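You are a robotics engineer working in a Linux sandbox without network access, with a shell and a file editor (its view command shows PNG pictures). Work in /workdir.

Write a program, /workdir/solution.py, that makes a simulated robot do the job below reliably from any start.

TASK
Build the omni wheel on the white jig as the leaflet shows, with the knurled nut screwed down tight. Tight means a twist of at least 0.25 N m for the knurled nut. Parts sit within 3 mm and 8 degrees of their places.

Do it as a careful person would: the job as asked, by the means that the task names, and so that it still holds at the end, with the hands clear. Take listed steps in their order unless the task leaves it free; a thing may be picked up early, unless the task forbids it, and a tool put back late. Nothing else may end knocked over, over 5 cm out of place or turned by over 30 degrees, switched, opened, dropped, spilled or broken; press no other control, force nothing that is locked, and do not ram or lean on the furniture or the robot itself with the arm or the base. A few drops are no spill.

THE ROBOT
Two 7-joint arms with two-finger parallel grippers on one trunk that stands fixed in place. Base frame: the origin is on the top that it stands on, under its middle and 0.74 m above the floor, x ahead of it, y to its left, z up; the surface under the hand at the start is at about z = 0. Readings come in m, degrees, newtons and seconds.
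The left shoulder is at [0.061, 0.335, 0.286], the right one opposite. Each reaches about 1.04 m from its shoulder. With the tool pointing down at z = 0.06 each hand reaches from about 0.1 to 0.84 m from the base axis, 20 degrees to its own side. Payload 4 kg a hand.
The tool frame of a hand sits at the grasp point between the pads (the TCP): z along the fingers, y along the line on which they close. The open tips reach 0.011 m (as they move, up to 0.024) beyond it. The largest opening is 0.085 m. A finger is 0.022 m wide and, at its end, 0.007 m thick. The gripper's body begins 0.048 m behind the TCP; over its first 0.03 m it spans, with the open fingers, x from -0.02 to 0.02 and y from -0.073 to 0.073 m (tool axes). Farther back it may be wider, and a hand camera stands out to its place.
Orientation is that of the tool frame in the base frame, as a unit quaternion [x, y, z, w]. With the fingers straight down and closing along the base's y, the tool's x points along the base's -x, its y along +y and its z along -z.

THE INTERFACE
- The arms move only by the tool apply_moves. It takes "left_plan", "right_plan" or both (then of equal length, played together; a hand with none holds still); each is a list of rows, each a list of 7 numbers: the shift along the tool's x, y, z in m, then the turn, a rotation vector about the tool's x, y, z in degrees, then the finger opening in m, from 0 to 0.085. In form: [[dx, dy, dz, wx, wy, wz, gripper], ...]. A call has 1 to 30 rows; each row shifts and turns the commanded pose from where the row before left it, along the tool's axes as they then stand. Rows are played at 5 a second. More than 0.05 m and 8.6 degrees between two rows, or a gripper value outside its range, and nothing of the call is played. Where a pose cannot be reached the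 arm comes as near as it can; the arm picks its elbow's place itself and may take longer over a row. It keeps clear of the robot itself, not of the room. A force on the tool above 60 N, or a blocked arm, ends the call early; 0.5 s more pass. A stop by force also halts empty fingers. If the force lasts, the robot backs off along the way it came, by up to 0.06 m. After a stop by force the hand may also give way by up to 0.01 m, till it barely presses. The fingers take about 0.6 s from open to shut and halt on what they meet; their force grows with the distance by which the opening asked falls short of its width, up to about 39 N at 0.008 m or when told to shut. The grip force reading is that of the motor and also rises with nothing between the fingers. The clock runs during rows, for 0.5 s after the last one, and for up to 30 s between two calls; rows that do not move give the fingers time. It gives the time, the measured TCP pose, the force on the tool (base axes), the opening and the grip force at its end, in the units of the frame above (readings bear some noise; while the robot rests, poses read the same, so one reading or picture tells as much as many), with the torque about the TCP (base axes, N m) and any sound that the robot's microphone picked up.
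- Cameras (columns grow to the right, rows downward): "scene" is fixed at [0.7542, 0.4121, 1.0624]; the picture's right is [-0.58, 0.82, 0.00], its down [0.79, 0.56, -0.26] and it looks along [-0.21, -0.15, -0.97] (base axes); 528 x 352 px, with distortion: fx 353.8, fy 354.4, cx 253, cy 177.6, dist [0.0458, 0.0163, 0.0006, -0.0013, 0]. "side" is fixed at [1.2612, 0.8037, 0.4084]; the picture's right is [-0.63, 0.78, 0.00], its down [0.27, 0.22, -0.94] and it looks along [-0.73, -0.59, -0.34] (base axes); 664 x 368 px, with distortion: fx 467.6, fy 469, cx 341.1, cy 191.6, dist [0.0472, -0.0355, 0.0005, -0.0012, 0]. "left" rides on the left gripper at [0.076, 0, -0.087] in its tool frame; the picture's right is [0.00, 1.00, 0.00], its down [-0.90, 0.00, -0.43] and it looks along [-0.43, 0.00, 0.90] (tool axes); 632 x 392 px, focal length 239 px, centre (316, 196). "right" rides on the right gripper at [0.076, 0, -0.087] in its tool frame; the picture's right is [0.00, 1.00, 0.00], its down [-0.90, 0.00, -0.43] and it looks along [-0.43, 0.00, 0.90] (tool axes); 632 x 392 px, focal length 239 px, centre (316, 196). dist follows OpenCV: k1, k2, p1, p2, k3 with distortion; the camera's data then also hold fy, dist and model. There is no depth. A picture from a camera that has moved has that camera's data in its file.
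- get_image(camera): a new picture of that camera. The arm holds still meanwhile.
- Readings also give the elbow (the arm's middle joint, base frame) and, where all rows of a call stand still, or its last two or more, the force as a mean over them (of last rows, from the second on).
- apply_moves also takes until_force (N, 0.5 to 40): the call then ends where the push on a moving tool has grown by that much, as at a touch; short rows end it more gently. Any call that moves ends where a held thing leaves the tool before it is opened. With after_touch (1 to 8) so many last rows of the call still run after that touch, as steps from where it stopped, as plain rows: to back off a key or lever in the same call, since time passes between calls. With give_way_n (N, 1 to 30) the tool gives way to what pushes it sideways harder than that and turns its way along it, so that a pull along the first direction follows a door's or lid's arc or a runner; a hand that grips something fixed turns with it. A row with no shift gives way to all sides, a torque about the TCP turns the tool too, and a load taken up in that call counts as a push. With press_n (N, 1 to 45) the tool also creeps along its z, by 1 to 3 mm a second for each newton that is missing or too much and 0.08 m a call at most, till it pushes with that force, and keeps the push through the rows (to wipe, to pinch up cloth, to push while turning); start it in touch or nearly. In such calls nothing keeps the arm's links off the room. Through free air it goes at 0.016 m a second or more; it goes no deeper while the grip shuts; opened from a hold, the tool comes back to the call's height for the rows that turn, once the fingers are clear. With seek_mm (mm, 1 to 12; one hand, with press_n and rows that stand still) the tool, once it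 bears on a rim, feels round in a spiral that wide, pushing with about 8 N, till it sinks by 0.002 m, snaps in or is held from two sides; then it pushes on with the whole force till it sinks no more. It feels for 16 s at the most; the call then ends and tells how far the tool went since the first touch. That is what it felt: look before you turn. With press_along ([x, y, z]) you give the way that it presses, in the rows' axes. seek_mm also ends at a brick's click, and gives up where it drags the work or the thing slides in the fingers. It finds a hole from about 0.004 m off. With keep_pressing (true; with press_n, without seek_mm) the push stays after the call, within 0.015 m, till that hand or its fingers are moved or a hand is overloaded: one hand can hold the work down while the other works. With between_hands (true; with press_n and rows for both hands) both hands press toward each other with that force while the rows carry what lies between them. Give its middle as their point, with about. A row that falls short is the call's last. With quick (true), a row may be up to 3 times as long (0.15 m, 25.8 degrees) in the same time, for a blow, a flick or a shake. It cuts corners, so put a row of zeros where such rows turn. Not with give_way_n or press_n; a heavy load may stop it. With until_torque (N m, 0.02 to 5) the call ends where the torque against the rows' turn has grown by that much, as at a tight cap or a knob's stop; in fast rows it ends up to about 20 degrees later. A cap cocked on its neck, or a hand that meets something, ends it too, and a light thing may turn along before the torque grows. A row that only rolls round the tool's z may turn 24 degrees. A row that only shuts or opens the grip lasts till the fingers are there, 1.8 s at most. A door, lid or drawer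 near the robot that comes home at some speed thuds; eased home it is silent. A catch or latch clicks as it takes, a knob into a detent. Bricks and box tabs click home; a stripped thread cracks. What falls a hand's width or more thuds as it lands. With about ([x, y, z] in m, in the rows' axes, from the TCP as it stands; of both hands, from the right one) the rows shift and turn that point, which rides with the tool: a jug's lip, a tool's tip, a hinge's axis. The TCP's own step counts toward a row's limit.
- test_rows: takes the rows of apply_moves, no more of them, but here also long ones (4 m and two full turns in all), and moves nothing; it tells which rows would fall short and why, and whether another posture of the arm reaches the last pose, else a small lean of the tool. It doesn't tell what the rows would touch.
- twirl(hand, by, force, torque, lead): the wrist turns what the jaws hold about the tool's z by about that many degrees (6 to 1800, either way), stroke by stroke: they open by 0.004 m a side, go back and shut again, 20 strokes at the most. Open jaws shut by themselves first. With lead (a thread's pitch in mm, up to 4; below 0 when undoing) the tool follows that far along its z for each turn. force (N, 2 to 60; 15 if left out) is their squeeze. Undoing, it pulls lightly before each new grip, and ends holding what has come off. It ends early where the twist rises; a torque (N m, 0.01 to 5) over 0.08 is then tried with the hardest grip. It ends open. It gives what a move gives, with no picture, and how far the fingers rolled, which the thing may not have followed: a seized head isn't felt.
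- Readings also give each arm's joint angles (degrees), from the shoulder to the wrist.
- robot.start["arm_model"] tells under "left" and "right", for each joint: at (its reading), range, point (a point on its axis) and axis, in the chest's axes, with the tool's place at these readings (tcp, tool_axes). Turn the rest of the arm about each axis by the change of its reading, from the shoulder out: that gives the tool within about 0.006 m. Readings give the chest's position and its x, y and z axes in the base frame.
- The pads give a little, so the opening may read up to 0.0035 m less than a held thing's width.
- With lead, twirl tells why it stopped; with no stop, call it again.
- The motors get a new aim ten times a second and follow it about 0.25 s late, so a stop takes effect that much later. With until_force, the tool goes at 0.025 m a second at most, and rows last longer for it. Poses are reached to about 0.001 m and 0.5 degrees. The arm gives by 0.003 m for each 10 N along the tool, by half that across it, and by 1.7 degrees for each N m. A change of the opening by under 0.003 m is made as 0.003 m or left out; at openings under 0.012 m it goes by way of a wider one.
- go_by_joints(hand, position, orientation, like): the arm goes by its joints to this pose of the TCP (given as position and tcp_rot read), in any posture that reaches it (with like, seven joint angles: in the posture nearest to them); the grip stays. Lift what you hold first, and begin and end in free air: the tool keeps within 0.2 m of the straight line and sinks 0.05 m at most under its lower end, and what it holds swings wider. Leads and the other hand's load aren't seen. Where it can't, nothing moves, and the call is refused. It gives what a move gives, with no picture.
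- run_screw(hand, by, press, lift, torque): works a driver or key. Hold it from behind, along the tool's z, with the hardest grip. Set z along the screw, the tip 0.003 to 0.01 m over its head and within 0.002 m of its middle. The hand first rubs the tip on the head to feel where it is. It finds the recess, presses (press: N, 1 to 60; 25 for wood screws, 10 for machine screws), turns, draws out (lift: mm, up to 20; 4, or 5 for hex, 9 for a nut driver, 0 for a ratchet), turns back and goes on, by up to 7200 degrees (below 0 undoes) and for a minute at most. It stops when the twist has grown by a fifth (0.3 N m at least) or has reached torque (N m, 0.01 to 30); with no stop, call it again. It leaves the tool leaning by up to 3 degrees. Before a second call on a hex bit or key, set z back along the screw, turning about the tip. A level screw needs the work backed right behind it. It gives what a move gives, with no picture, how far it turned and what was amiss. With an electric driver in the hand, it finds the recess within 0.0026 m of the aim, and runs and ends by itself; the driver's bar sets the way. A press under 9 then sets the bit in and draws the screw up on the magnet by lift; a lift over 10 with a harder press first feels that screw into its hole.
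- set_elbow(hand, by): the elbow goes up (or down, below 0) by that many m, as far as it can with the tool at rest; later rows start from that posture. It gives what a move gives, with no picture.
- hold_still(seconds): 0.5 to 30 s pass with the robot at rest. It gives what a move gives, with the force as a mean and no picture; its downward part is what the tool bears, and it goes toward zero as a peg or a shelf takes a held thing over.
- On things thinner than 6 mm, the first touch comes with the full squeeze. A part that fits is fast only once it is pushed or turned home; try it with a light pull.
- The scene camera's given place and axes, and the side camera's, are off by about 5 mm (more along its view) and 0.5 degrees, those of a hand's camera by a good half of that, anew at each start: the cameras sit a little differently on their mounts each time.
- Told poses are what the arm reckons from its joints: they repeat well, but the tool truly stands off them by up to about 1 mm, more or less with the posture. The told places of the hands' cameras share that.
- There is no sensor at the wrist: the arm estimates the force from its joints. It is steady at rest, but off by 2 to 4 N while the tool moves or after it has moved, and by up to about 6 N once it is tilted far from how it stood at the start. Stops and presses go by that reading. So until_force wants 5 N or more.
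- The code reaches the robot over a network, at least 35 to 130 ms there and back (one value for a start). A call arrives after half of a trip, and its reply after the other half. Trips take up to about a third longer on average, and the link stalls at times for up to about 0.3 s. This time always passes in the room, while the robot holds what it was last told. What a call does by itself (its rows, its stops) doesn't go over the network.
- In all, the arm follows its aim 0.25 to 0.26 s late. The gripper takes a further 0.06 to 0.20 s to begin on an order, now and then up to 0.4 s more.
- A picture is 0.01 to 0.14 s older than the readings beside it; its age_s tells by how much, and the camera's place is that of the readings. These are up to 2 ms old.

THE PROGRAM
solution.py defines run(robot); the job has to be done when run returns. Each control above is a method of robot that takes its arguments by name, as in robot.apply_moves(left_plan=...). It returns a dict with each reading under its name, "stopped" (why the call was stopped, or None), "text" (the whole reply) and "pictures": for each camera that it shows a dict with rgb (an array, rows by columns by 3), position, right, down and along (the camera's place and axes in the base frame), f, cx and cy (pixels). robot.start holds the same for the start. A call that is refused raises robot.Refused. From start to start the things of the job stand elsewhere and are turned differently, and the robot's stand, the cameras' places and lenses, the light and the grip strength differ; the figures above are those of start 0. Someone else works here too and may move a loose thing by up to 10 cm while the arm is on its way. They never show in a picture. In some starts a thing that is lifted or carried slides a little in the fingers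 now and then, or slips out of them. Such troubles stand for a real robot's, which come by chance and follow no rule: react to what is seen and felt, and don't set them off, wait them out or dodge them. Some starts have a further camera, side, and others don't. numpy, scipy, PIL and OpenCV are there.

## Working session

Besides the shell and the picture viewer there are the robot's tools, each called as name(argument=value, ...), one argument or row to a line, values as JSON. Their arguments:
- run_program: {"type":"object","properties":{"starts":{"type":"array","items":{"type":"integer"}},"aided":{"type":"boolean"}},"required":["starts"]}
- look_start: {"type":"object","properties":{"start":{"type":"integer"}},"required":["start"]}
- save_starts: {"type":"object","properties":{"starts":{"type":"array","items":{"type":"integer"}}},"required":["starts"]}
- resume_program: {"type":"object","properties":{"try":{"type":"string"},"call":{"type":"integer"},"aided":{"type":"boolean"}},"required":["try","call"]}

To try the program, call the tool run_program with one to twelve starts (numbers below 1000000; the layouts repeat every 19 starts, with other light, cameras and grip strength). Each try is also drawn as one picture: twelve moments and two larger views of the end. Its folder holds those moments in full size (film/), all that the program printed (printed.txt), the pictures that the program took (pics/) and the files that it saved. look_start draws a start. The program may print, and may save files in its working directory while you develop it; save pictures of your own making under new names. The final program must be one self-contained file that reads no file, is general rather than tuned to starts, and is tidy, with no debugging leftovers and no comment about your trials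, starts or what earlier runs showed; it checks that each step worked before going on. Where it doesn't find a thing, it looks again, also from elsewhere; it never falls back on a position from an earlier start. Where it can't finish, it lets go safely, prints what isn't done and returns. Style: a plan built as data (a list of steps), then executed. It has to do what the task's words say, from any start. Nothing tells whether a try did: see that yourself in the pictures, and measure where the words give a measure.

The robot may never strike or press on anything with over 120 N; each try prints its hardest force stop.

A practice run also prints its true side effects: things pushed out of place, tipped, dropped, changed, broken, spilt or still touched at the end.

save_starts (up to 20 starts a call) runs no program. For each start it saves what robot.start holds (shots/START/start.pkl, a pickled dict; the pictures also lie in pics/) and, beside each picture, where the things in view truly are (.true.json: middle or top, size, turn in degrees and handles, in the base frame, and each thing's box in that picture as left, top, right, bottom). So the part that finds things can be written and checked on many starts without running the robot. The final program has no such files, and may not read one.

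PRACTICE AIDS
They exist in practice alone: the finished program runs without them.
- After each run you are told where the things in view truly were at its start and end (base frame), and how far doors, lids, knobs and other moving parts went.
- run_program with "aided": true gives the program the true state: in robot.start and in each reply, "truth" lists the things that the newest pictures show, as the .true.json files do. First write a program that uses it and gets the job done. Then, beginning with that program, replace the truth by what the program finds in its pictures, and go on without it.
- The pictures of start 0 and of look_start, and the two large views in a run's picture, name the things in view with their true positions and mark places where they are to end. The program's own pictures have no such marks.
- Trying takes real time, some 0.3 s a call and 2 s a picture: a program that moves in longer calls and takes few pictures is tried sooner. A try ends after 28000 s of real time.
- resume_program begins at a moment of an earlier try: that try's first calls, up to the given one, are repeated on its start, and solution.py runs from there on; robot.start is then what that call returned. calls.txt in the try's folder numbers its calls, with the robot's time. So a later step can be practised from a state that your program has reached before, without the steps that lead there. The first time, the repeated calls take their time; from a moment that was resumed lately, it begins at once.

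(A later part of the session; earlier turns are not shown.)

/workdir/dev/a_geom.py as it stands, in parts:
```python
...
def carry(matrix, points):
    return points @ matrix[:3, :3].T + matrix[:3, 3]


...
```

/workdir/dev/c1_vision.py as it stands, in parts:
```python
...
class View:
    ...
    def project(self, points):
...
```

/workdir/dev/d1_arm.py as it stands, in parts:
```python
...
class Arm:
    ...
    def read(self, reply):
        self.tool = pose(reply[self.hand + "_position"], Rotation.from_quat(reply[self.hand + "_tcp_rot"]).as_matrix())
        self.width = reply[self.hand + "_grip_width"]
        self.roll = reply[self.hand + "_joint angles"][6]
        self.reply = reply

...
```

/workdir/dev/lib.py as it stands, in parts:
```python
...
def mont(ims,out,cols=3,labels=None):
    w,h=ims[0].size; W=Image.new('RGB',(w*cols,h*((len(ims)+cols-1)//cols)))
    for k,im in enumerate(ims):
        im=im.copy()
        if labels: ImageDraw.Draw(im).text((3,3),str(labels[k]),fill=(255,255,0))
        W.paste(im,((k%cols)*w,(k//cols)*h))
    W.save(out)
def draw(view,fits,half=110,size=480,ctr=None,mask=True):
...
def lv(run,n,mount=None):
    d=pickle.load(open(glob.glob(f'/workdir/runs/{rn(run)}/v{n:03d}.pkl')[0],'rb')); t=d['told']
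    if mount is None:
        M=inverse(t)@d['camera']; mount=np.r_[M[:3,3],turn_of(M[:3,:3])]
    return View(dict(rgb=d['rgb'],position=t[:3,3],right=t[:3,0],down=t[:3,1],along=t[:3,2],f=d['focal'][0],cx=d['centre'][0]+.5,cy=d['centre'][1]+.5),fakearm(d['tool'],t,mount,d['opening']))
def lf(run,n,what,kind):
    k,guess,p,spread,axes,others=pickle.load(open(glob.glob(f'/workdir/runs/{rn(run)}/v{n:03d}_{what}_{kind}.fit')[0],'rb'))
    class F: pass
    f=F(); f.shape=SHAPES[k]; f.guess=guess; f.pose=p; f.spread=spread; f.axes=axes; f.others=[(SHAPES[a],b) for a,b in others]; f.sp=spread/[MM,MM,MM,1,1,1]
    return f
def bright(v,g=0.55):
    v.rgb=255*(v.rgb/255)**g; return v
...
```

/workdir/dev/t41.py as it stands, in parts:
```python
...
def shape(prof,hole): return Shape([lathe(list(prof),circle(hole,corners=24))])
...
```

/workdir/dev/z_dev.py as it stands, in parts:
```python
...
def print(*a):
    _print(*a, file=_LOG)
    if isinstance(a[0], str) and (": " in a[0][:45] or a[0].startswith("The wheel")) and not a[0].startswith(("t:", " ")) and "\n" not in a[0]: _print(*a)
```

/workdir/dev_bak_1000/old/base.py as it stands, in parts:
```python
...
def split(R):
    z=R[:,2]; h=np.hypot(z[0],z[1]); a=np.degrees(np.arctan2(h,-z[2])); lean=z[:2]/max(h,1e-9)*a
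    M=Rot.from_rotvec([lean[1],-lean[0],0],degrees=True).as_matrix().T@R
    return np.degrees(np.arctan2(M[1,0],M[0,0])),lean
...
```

```bash
cd /workdir; grep -A12 "v38 wide roller" runs/038_start608/log.txt | cut -c1-130; grep -B3 -A9 "v57 wide nut" runs/038_start605/log.txt | cut -c1-130; cat > /tmp/v.py <<'E'
exec(open('/workdir/dev/lib.py').read())
ims=[]
for r,n,k in (('038_start608',38,'roller'),('038_start605',57,'nut')):
    v=bright(lv(r,n))
    a,b=lf(r,n,'held',k),lf(r,n,'wide',k); c=v.project(carry(a.pose,a.shape.middle))
    ims+= [draw(v,a,half=65,ctr=c),draw(v,b,half=65,ctr=c),draw(v,[],half=65,ctr=c,mask=False)]
mont(ims,'/workdir/t.png',cols=3)
E
python3 /tmp/v.py
```

```text
  v38 wide roller [464.6 169.8  98.9] yaw 35.7 d [ 2.1  0.4 -2.2  0.  -0.2 -0.1] q 0.42 n 86
      SLID
  v38 measure middle [505.7 201.8  30.7] yaw 35.4 d [ 0.1 -0.2  0.1  0.  -0.   0.1] q 0.61 n 942
    lower 9  err [-0.7 -0.2  2.4] F [-0.4, 0.1, 6.3] w 0.0231 g 36.6 t 289.5 
    WIGGLE (0.0, 1.6, 0.0)  err [-0.  -0.  -0.5] F [1.2, 0.6, 0.1] w 0.0231 g 36.9 t 292.1 
    lower 3  err [-0.1 -0.1  1.6] F [0.4, 0.9, 3.6] w 0.0231 g 36.6 t 293.3 
    WIGGLE (0.0, 1.6, 0.0)  err [-0.5 -0.1  0.1] F [1.5, 0.3, -1.4] w 0.0231 g 36.6 t 295.9 
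    lower 0  err [ 0.1 -0.   0.7] F [-1.2, -0.5, 1.8] w 0.0231 g 37.1 t 296.9 
    let go roller  err [-0.   0.7 -0.3] F [0.6, 1.1, 0.1] w 0.0288 g 0.0 t 298.1 [ 43  34  13 118  23  24   2]
  v39 measure middle [505.4 202.1  30.8] yaw 33.7 d [-0.2  0.4  0.1  0.  -0.  -1.8] q 0.62 n 1036
  v39 measure roller [463.  174.4  52.6] yaw -146.3 d [ 0.  -0.5 -0.   0.1  0.  -0. ] q 0.51 n 118
   seat miss [ 0.04 -0.46 -0.02]
STEP roller 4 in the middle plate 300.9
    down 0.0  err [0.1 1.  0.3] F [2.6, -0.2, 0.3] w 0.0544 g 0.0 t 439.6 
    gripped nut (24, 1) err [-0.1  0.9  0.2] F [1.8, -0.3, 0.3] w 0.0376 g 30.7 t 440.8 [ 18  72  -2  38  12  48 -24]
  v57 held nut [713.7 146.   39.8] yaw -0.7 d [-1.2 -0.2  0.3  0.4  2.   0.4] q 0.45 n 126
  v57 wide nut [710.7 146.1  36.1] yaw -0.4 d [-4.4 -0.4  3.1  0.  -7.7 -0. ] q 0.52 n 121
      SLID
    lower 7  err [-0.5  0.5 -0.4] F [2.9, 1.4, -0.5] w 0.0376 g 30.6 t 448.9 
    lower 3  err [-0.1  0.3  0.4] F [3.1, 0.3, -2.5] w 0.0376 g 31.0 t 449.9 
    lower 0  err [-0.1  0.5  0.1] F [3.0, -0.7, -0.7] w 0.0376 g 31.2 t 450.9 
    let go nut  err [-0.   0.3  0.2] F [3.1, -0.3, 0.5] w 0.048 g 0.1 t 452.0 [ 28  52  12  92  18   8 -40]
  v58 measure nut [714.6 145.1  -0. ] yaw -0.3 d [-0.4  0.1 -0.   0.   0.   0. ] q 0.58 n 139
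    down 0.008  err [-0.2  0.3  0.4] F [1.3, -0.1, -0.6] w 0.054 g 0.1 t 459.1 
    down 0.0  err [0.1 0.  0.9] F [2.7, 0.5, 0.5] w 0.054 g 0.1 t 460.0 
    gripped nut (0, 0) err [0.  0.  0.9] F [3.1, -0.9, 3.0] w 0.0376 g 31.0 t 461.7 [ 13  67  -8  44   8  69 -18]
```

View /workdir/t.png

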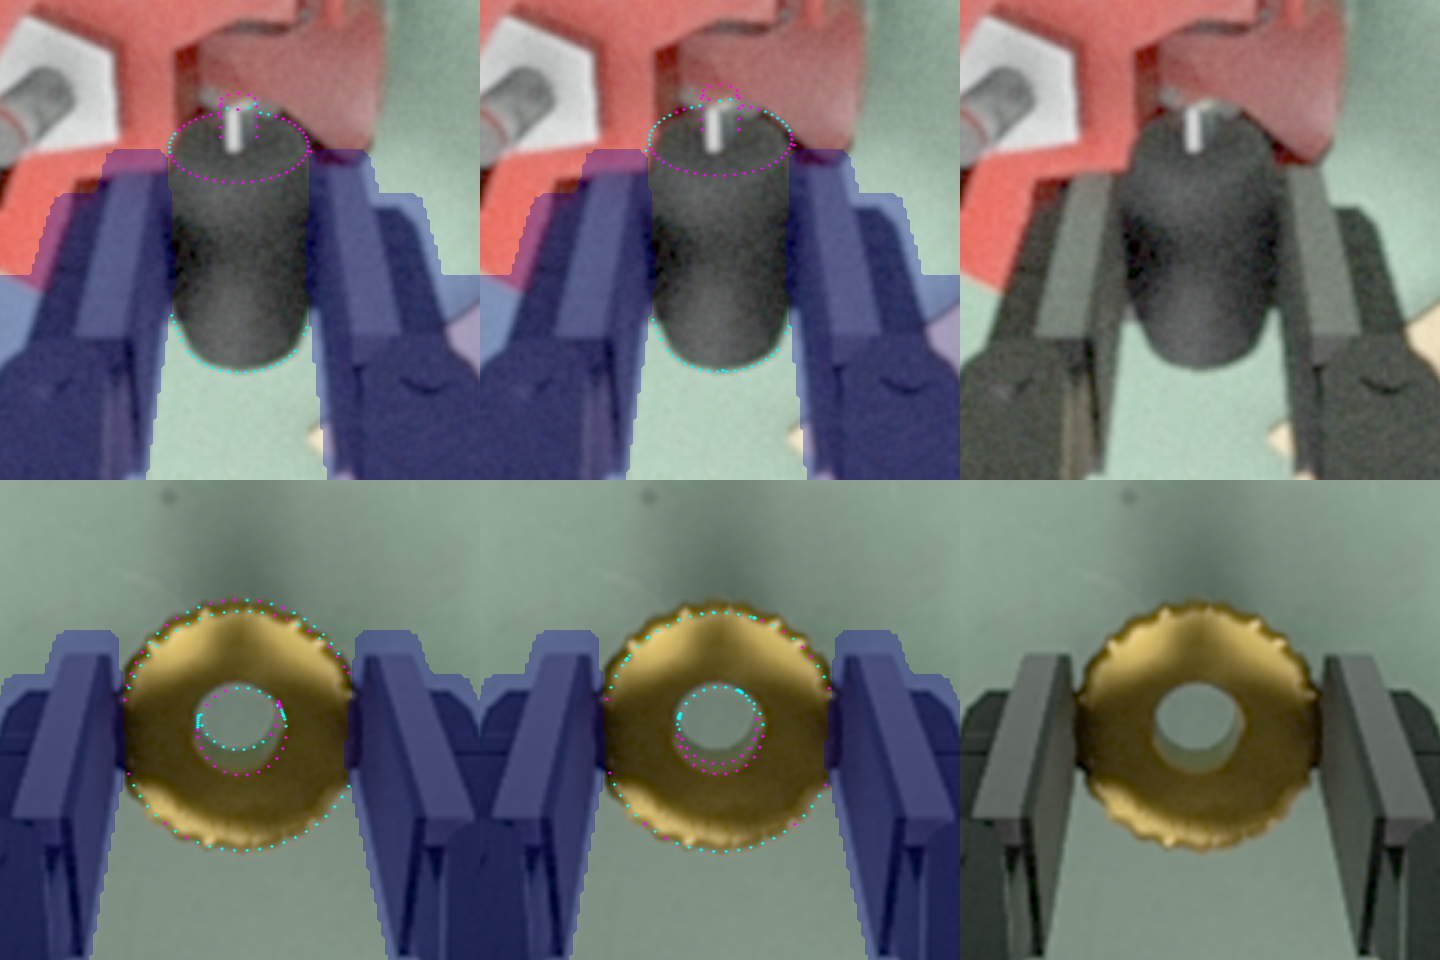

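```bash
cd /workdir; python3 - <<'E'
import glob,re,collections,numpy as np
M=collections.defaultdict(list); U=[]
for f in sorted(glob.glob('/workdir/runs/0[23][0-9]_*/log.txt')):
    Q=collections.defaultdict(dict)
    for m in re.finditer(r'v(\d+) (heldU?|wideU?) (\w+) \[.*?\] yaw \S+ d \[(.*?)\] q (\S+)',open(f).read()):
        Q[m[1],m[3]][m[2]]=(float(m[5]),np.array(m[4].split(),float))
    for (n,k),q in Q.items():
        if 'held' in q and 'wide' in q: M[k].append((round(q['wide'][0]-q['held'][0],2),q['held'][0],float(np.abs(q['wide'][1]-q['held'][1]).max().round(1)),f[14:26]))
        if 'heldU' in q and 'wideU' in q and 'held' in q: U.append((f[14:26],q['held'][0],q['wide'][0],q['heldU'][0],q['wideU'][0]))
for k,v in M.items(): print(k,len(v),sorted(v)[-6:], 'lowest close q',sorted(x[1] for x in v)[:5])
for u in U: print(u, round(u[1]-max(u[3:]),2))
E
```

```text
hub 56 [(0.0, 0.74, 0.1, '038_start603'), (0.0, 0.75, 0.1, '034_start507'), (0.0, 0.75, 0.1, '038_start602'), (0.01, 0.65, 0.1, '030_start408'), (0.01, 0.72, 0.1, '034_start503'), (0.37, 0.38, 11.0, '030_start403')] lowest close q [0.38, 0.41, 0.46, 0.47, 0.52]
roller 545 [(0.2, 0.47, 5.2, '021_start307'), (0.21, 0.5, 11.1, '035_start510'), (0.22, 0.35, 4.4, '023_start307'), (0.22, 0.39, 4.5, '023_start300'), (0.23, 0.31, 15.9, '023_start300'), (0.33, 0.31, 19.1, '023_start316')] lowest close q [0.23, 0.31, 0.31, 0.32, 0.33]
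middle 78 [(0.0, 0.71, 0.1, '034_start510'), (0.0, 0.72, 0.0, '030_start403'), (0.0, 0.74, 0.0, '020_start195'), (0.0, 0.75, 0.1, '034_start503'), (0.0, 0.78, 0.0, '034_start507'), (0.01, 0.55, 0.1, '038_start605')] lowest close q [0.43, 0.47, 0.51, 0.51, 0.51]
cover 88 [(0.01, 0.66, 0.2, '020_start202'), (0.01, 0.67, 0.1, '030_start402'), (0.01, 0.69, 0.1, '020_start191'), (0.01, 0.71, 0.0, '030_start408'), (0.01, 0.73, 0.0, '038_start610'), (0.01, 0.74, 0.1, '021_start307')] lowest close q [0.46, 0.49, 0.52, 0.53, 0.54]
washer 77 [(0.02, 0.59, 1.0, '034_start501'), (0.02, 0.59, 2.2, '030_start406'), (0.02, 0.63, 1.0, '024_start324'), (0.03, 0.44, 6.1, '020_start200'), (0.03, 0.55, 2.5, '020_start206'), (0.04, 0.73, 6.8, '020_start202')] lowest close q [0.36, 0.36, 0.4, 0.41, 0.43]
nut 124 [(0.04, 0.61, 1.4, '020_start203'), (0.04, 0.65, 3.3, '030_start404'), (0.05, 0.56, 9.0, '031_start412'), (0.05, 0.69, 1.1, '030_start408'), (0.07, 0.45, 9.7, '038_start605'), (0.07, 0.62, 0.8, '020_start204')] lowest close q [0.28, 0.29, 0.34, 0.39, 0.39]
('031_start402', 0.61, 0.6, 0.34, 0.46) 0.15
('031_start402', 0.48, 0.48, 0.25, 0.31) 0.17
('031_start407', 0.71, 0.7, 0.43, 0.49) 0.22
('031_start407', 0.68, 0.68, 0.44, 0.45) 0.23
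('031_start412', 0.65, 0.65, 0.35, 0.42) 0.23
('032_start412', 0.57, 0.49, 0.35, 0.31) 0.22
('033_start412', 0.51, 0.51, 0.29, 0.33) 0.18
('034_start500', 0.59, 0.58, 0.32, 0.39) 0.2
('034_start501', 0.41, 0.42, 0.27, 0.32) 0.09
('034_start501', 0.45, 0.44, 0.28, 0.37) 0.08
('034_start505', 0.79, 0.76, 0.51, 0.56) 0.23
('034_start507', 0.57, 0.55, 0.75, 0.75) -0.18
('034_start507', 0.73, 0.73, 0.43, 0.47) 0.26
('038_start601', 0.68, 0.67, 0.42, 0.46) 0.22
('038_start602', 0.77, 0.76, 0.56, 0.57) 0.2
('038_start603', 0.65, 0.65, 0.41, 0.46) 0.19
('038_start604', 0.67, 0.66, 0.39, 0.43) 0.24
('038_start605', 0.65, 0.64, 0.35, 0.43) 0.22
('038_start606', 0.61, 0.61, 0.39, 0.42) 0.19
('038_start607', 0.74, 0.74, 0.52, 0.53) 0.21
('038_start608', 0.56, 0.55, 0.38, 0.45) 0.11
('038_start610', 0.67, 0.67, 0.4, 0.47) 0.2
('038_start611', 0.58, 0.58, 0.31, 0.38) 0.2
('038_start612', 0.52, 0.5, 0.43, 0.43) 0.09
('038_start615', 0.34, 0.34, 0.21, 0.26) 0.08
```

```bash
cd /workdir; python3 - <<'E'
import glob,re,collections,numpy as np
M=collections.defaultdict(list)
for f in sorted(glob.glob('/workdir/runs/0[23]0_*/log.txt')+glob.glob('/workdir/runs/038_*/log.txt')):
    for m in re.finditer(r'v(\d+) (held|measure|calibrate) (\w+) \[(.*?)\] yaw \S+ d \[(.*?)\] q (\S+)',open(f).read()):
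        z=float(m[4].split()[2])
        M[m[2],m[3],'high' if z>(60 if m[2]=='held' and m[3]!='hub' else 19) else 'low'].append((float(m[6]),f[23:26]+'/'+m[1]))
for k,v in sorted(M.items()): print(k,len(v),'median',np.median([x[0] for x in v]),' '.join(f'{a}:{b}' for a,b in sorted(v)[:6]))
E
grep -c rejected runs/0[23]0_*/log.txt runs/038_*/log.txt | grep -v ":0"
```

```text
('calibrate', 'jig', 'low') 216 median 0.745 0.55:612/6 0.57:608/5 0.59:412/6 0.59:608/8 0.59:612/5 0.6:410/6
('held', 'cover', 'high') 37 median 0.72 0.56:612/49 0.58:207/63 0.6:412/51 0.62:401/49 0.63:608/49 0.65:198/51
('held', 'cover', 'low') 33 median 0.67 0.49:612/47 0.52:207/61 0.54:412/49 0.55:198/49 0.55:608/47 0.56:191/56
('held', 'hub', 'high') 36 median 0.66 0.38:403/11 0.46:612/11 0.47:608/11 0.52:410/11 0.53:198/13 0.53:207/11
('held', 'middle', 'high') 36 median 0.66 0.51:412/29 0.51:612/29 0.55:207/40 0.55:608/29 0.57:198/31 0.59:401/29
('held', 'middle', 'low') 18 median 0.61 0.43:207/38 0.51:198/11 0.55:605/11 0.56:408/11 0.59:405/11 0.6:402/11
('held', 'nut', 'high') 39 median 0.61 0.39:207/71 0.39:412/71 0.45:198/59 0.48:612/56 0.51:200/59 0.51:207/91
('held', 'nut', 'low') 39 median 0.64 0.28:207/73 0.34:615/60 0.45:605/57 0.46:198/61 0.49:200/57 0.52:409/62
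('held', 'roller', 'high') 364 median 0.58 0.33:198/43 0.35:608/38 0.36:401/41 0.36:412/41 0.37:207/55 0.37:608/41
('held', 'washer', 'high') 36 median 0.59 0.36:612/52 0.46:207/68 0.47:410/54 0.48:198/56 0.48:401/54 0.49:202/56
('held', 'washer', 'low') 24 median 0.585 0.41:608/52 0.43:207/66 0.44:200/52 0.47:198/54 0.47:412/54 0.51:401/52
('measure', 'cover', 'high') 40 median 0.725 0.0:191/48 0.59:612/50 0.63:412/52 0.64:191/49 0.64:191/51 0.65:608/50
('measure', 'cover', 'low') 72 median 0.68 0.52:612/46 0.54:412/48 0.54:412/50 0.55:207/60 0.55:608/46 0.56:202/48
('measure', 'hub', 'high') 486 median 0.7 0.34:608/54 0.36:612/52 0.38:207/91 0.38:412/56 0.38:608/58 0.4:198/70
('measure', 'hub', 'low') 61 median 0.68 0.05:404/10 0.08:409/10 0.48:604/54 0.51:412/21 0.55:409/59 0.55:608/10
('measure', 'jig', 'low') 36 median 0.69 0.55:612/11 0.56:605/13 0.56:608/11 0.57:402/13 0.57:412/11 0.6:410/11
('measure', 'middle', 'high') 444 median 0.7 0.14:207/30 0.18:207/31 0.28:207/32 0.29:207/33 0.48:207/63 0.48:412/51
('measure', 'middle', 'low') 56 median 0.615 0.04:207/28 0.44:207/37 0.47:207/39 0.47:612/28 0.49:412/28 0.5:608/28
('measure', 'nut', 'high') 375 median 0.58 0.0:194/56 0.0:198/62 0.0:207/74 0.0:207/83 0.13:203/60 0.18:198/63
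('measure', 'nut', 'low') 67 median 0.57 0.04:194/54 0.29:207/81 0.3:207/90 0.34:200/56 0.34:207/70 0.35:198/58
('measure', 'roller', 'high') 365 median 0.61 0.22:207/56 0.26:412/46 0.28:207/58 0.28:412/45 0.29:207/57 0.3:608/45
('measure', 'roller', 'low') 360 median 0.61 0.39:612/34 0.42:207/45 0.42:612/13 0.43:412/37 0.44:207/51 0.44:401/37
('measure', 'washer', 'high') 36 median 0.78 0.65:612/53 0.67:608/55 0.68:412/57 0.69:191/64 0.69:410/55 0.7:207/69
('measure', 'washer', 'low') 61 median 0.76 0.61:612/51 0.63:207/67 0.66:412/53 0.68:198/55 0.68:401/53 0.69:412/55
runs/020_start191/log.txt:4
runs/020_start194/log.txt:4
runs/020_start198/log.txt:4
runs/020_start203/log.txt:3
runs/020_start207/log.txt:16
runs/030_start404/log.txt:1
runs/030_start409/log.txt:1
runs/030_start412/log.txt:3
```

```bash
cd /workdir/dev; ls; grep -n "def best_grasp" -A 60 e2_job.py
```

```text
a_geom.py
b1_shapes.py
b2_parts.py
ba.py
ba2.py
build.sh
c1_vision.py
c2_finding.py
c6.npy
c6b.npy
c6c.npy
chk.py
d1_arm.py
d2_room.py
e1_grips.py
e2_job.py
fake.py
final.sh
lib.py
mkprobe.sh
old
p6.pkl
t1.py
t10.py
t11.py
t12.py
t13.py
t14.py
t15.py
t16.py
t17.py
t18.py
t19.py
t2.py
t20.py
t21.py
t22.py
t23.py
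t24.py
t25.py
t26.py
t27.py
t28.py
t29.py
t3.py
t30.py
t31.py
t32.py
t33.py
t34.py
t35.py
t36.py
t37.py
t38.py
t39.py
t4.py
t40.py
t41.py
t42.py
t43.py
t44.py
t45.py
t5.py
t6.py
t7.py
t8.py
t9.py
xed.py
z_cal.py
z_data.py
z_dev.py
z_drop.py
z_flip.py
z_probe.py
z_truth.py
147:    def best_grasp(self, thing):
148-        """The handiest grasp that the arm reaches and that is clear of other things, if there is one."""
149-        def drawbacks(grasp):
150-            return room.bumps_at(grasp.tool), grasp.awkward, tilt_of(grasp.tool) + arm.swing(grasp.tool) / 100
151-
152-        arm, room = self.arm, self.room
153-        options = [grasp._replace(tool=thing.pose @ grasp.tool) for grasp in GRASPS[thing.kind]]
154-        options = [grasp for grasp in options if tilt_of(grasp.tool) < MOST_TILT + 1 and arm.can_stand(grasp.tool)
155-                   and arm.reaches(backed(grasp.tool, 0.06)) and arm.reaches(shifted(grasp.tool, UP * 0.09))]
156-        options.sort(key=drawbacks)
157-        table = min(0.0, thing.place[2])
158-        for margin in (0.01, 0.003):
159-            obstacles = room.obstacles(thing, thing.kind == "roller", margin)
160-            for grasp in options:
161-                if all(hand_solid(width).gap(grasp.tool, obstacles, table) > MM for width in (grasp.opening, grasp.width)):
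162-                    return grasp
163-        return None
164-
165-    def choose(self, kind):
166-        """The loose part of this kind that lies nearest to the jig and can be taken."""
167-        for thing in sorted(self.room.loose(kind), key=lambda thing: length(thing.place - self.room.jig.place)):
168-            if self.best_grasp(thing):
169-                return thing
170-        raise Trouble(f"no {kind} is found that can be taken")
171-
172-    def approach(self, thing):
173-        """Goes over a part and looks at it from close by. Returns the grasp for it."""
174-        arm, grasp = self.arm, self.best_grasp(thing)
175-        spread = (0.7, 0.7, 0, 0, 0, 0) if thing.base else (3, 3, 0.3, 0, 0, 4 * (thing.kind not in DISCS))
176-        for _ in range(4):
177-            if grasp is None:
178-                raise Trouble(f"the {thing.kind} can't be reached")
179-            self.travel(backed(grasp.tool, 0.06), grasp.opening)
180-            if not self.measure(arm.look(), thing, spread, () if thing.base else thing.odd_lies()):
181-                raise Trouble(f"the {thing.kind} isn't where it was")
182-            before, grasp = grasp, self.best_grasp(thing)
183-            if grasp and grasp.width == before.width and alike(grasp.tool, before.tool, 0.008, 20):
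184-                return grasp
185-        raise Trouble(f"the {thing.kind} doesn't stay put")
186-
187-    def reach_for(self, thing):
188-        """Brings the open fingers down on both sides of a part. Returns the grasp."""
189-        arm, grasp = self.arm, self.approach(thing)
190-        arm.move(backed(grasp.tool, 0.025))
191-        for height in (0.008, 0.0):
192-            arm.move(backed(grasp.tool, height), pace=0.01, touching=True)
193-            say("down", height, arm, backed(grasp.tool, height))  # dev
194-            if carry(inverse(grasp.tool), arm.tool[:3, 3])[2] < -height - 0.0025:
195-                self.room.bumps.append(grasp.tool)
196-                raise Trouble(f"the fingers met something beside the {thing.kind}")
197-        return grasp
198-
199-    def take(self, thing):
200-        """Grips a part and lifts it. Tells whether it can be built in as it is held."""
201-        arm, grasp = self.arm, self.reach_for(thing)
202-        in_hand, lay_flat = inverse(arm.tool) @ thing.pose, angle_between(thing.pose[:3, 2], UP) < 10
203-        arm.grip(0.0)
204-        say("gripped", thing.kind, arm, grasp.tool, round(tilt_of(grasp.tool)), grasp.awkward)  # dev
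205-        try:
206-            if not -7 * MM < arm.width - grasp.width < 3.5 * MM:
207-                raise Trouble(f"the fingers didn't close on the {thing.kind}")
```

```bash
cd /workdir/dev; cat d1_arm.py
```

```text
# ---------------------------------------------------------------- the arm

def tool_axes(yaw, lean=(0, 0)):
    """yaw tells where the tool's x (the camera's side) points, lean which way and how far the fingers lean."""
    return turn([lean[1], -lean[0], 0]) @ turn(UP * yaw) @ np.diag([1.0, -1.0, -1.0])


def backed(tool, distance):
    return shifted(tool, -tool[:3, 2] * distance)


def tilt_of(tool):
    return angle_between(tool[:3, 2], -UP)


def raised(tool, height):
    return shifted(tool, UP * max(0.0, height - tool[2, 3]))


class Arm:
    """One arm: its readings, its reach, and moves to poses of the tool."""
    UPPER_ARM, FOREARM, HAND_LENGTH, NEAREST, FARTHEST = 0.4206, 0.315, 0.3095, 0.252, 0.718
    MOST_BEND, MOST_ROLL = 106.0, 115.0

    def __init__(self, robot, hand):
        self.robot, self.hand, self.side = robot, hand, 1 if hand == "left" else -1
        self.shoulder = np.array([0.061, 0.335 * self.side, 0.286])
        self.read(robot.start)
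        self.camera, self.mount = inverse(self.tool) @ camera_of(robot.start["pictures"][hand]), np.zeros(6)
        self.aim, self.opening, self.holding = self.tool, WIDE, None

    def read(self, reply):
        self.tool = pose(reply[self.hand + "_position"], Rotation.from_quat(reply[self.hand + "_tcp_rot"]).as_matrix())
        self.width = reply[self.hand + "_grip_width"]
        self.roll = reply[self.hand + "_joint angles"][6]
        self.reply = reply

    def look(self):
        return View(self.robot.get_image(camera=self.hand)["pictures"][self.hand], self)

    def to_wrist(self, tool):
        return backed(tool, self.HAND_LENGTH)[:3, 3] - self.shoulder

    def bend(self, tool):
        """The angle between the forearm and the tool, with the elbow on top."""
        to_wrist = self.to_wrist(tool)
        span = length(to_wrist)
        dip = np.degrees(np.arccos((span ** 2 + self.FOREARM ** 2 - self.UPPER_ARM ** 2) / (2 * span * self.FOREARM)))
        return angle_between(turn(unit(np.cross(UP, to_wrist)) * dip) @ to_wrist / span, tool[:3, 2])

    def reaches(self, tool, spare=0.0):
        to_wrist = self.to_wrist(tool)
        return (self.NEAREST + spare <= length(to_wrist) <= self.FARTHEST - spare and length(to_wrist[:2]) > 0.15
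                and self.bend(tool) <= self.MOST_BEND)

    def stance(self, tool, roll=0.0):
        """Position, yaw and lean. The yaw is counted so that the last joint stays in its range, near this roll."""
        lean = unit(tool[:2, 2]) * tilt_of(tool)
        yaw = bearing(turn([-lean[1], lean[0], 0]) @ tool[:3, 0])
        expected = bearing(self.to_wrist(tool)) - self.side * roll
        return np.r_[tool[:3, 3], expected + wrap(yaw - expected), lean]

    def can_stand(self, tool):
        roll = self.stance(tool)[3] - bearing(self.to_wrist(tool))
        return self.reaches(tool) and abs(roll) <= self.MOST_ROLL

    def swing(self, tool):
        """How far the hand has to turn to get to this pose."""
        return abs(self.stance(tool)[3] - self.stance(self.aim, self.roll)[3])

    def way(self, goals, pace):
        """The poses, one for each row, that lead through these goals with a halt at each."""
        poses, here = [], self.stance(self.aim, self.roll)
        for goal in goals:
            there = self.stance(goal)
            if abs(wrap(there[3] - here[3])) < 8:
                there[3] = here[3] + wrap(there[3] - here[3])
            rows = max(1, int(np.ceil(max(length(there[:3] - here[:3]) / pace, length(there[3:] - here[3:]) / 7.5))))
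            poses += [pose(s[:3], tool_axes(s[3], s[4:])) for s in np.linspace(here, there, rows + 1)[1:]] + [goal]
            here = there
        return poses

    def ways_to(self, goal):
        """Lists of goals that lead to this one: the low and straight ones first, then higher ones and detours."""
        start, end = self.stance(self.aim, self.roll), self.stance(goal)
        across, half = np.cross(UP, unit((end - start)[:3] * [1, 1, 0])), (start + end) / 2
        choices = itertools.product(np.arange(0.03, 0.36, 0.015), (0, 0.08, -0.08, 0.16, -0.16))
        for height, detour in sorted(choices, key=lambda choice: choice[0] + abs(choice[1])):
            first, last = (raised(tool, height) for tool in (self.aim, goal))
            bend = pose((first[:3, 3] + last[:3, 3]) / 2 + across * detour, tool_axes(half[3], half[4:]))
            needed = height > start[2], detour != 0, height > end[2], True
            yield list(itertools.compress((first, bend, last, goal), needed))

    def play(self, rows, aim=None, **options):
        """Plays rows that lead to this aim. Without one, or after a stop, the arm aims at where it has got to."""
        plan = [[*map(float, row), self.opening] for row in rows]
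        self.read(self.robot.apply_moves(**{self.hand + "_plan": plan}, **options))
        stopped = self.reply["stopped"]
        self.aim = self.tool if stopped or aim is None else aim
        if self.holding and (self.width < self.holding - 5 * MM or "left the tool" in (stopped or "")):
            self.holding = None
            print("   ", stopped, self.tool[:3, 3], self.width, self.reply["t"])  # dev
            raise Trouble("the part slipped out of the fingers")
        return stopped

    def move(self, *goals, pace=0.04, touching=False, **options):
        """Moves through these poses. Unless it may be touching something, the tool has to get there."""
        poses = [self.aim] + self.way(goals, pace)
        steps = [inverse(a) @ b for a, b in zip(poses, poses[1:])]
        rows = [[*step[:3, 3], *turn_of(step[:3, :3])] for step in steps]
        for first in range(0, len(rows), 30):
            stopped = self.play(rows[first:first + 30], poses[min(first + 30, len(rows))], **options)
            if stopped:
                raise Trouble(f"a move was stopped: {stopped}")
        if not touching:
            if not alike(self.aim, self.tool, 5 * MM, 3):
                self.aim = self.tool
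                raise Trouble("the hand didn't get where it was sent")
            self.settle(0.7)

    def settle(self, share):
        """Rows only tell steps, so the pose aimed at drifts: in free air the reading corrects it."""
        miss = inverse(self.aim) @ self.tool
        self.aim = self.aim @ pose(miss[:3, 3] * share, turn(turn_of(miss[:3, :3]) * share))

    def unwind(self):
        """Puts the elbow back on top: it drifts aside as the arm goes to and fro, till a joint runs out."""
        if abs(self.reply[self.hand + "_joint angles"][2]) > 20:
            with contextlib.suppress(self.robot.Refused):
                self.read(self.robot.go_by_joints(hand=self.hand, position=self.reply[self.hand + "_position"],
                                                  orientation=self.reply[self.hand + "_tcp_rot"],
                                                  like=[0, 20, 0, 90, 0, 70, self.roll]))
                self.aim = self.tool

    def grip(self, opening):
        self.opening, self.holding = float(np.clip(opening, 0, WIDE)), None
        self.play([np.zeros(6)] * 2, self.aim)

    def twirl(self, turns, pitch, twist):
        """Turns a nut, and ends open. Tells whether it stopped the wrist with the twist asked for."""
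        self.read(self.robot.twirl(hand=self.hand, by=360 * turns, force=15, torque=twist, lead=pitch / MM))
        self.aim, self.opening, self.holding = self.tool, min(self.width, WIDE), None
        print("    twirl", round(360 * turns), twist, [self.reply[k] for k in ("stopped", "t", "fingers rolled", "strokes", self.hand + "_force")])  # dev
        return "torque asked" in (self.reply["stopped"] or "")
```

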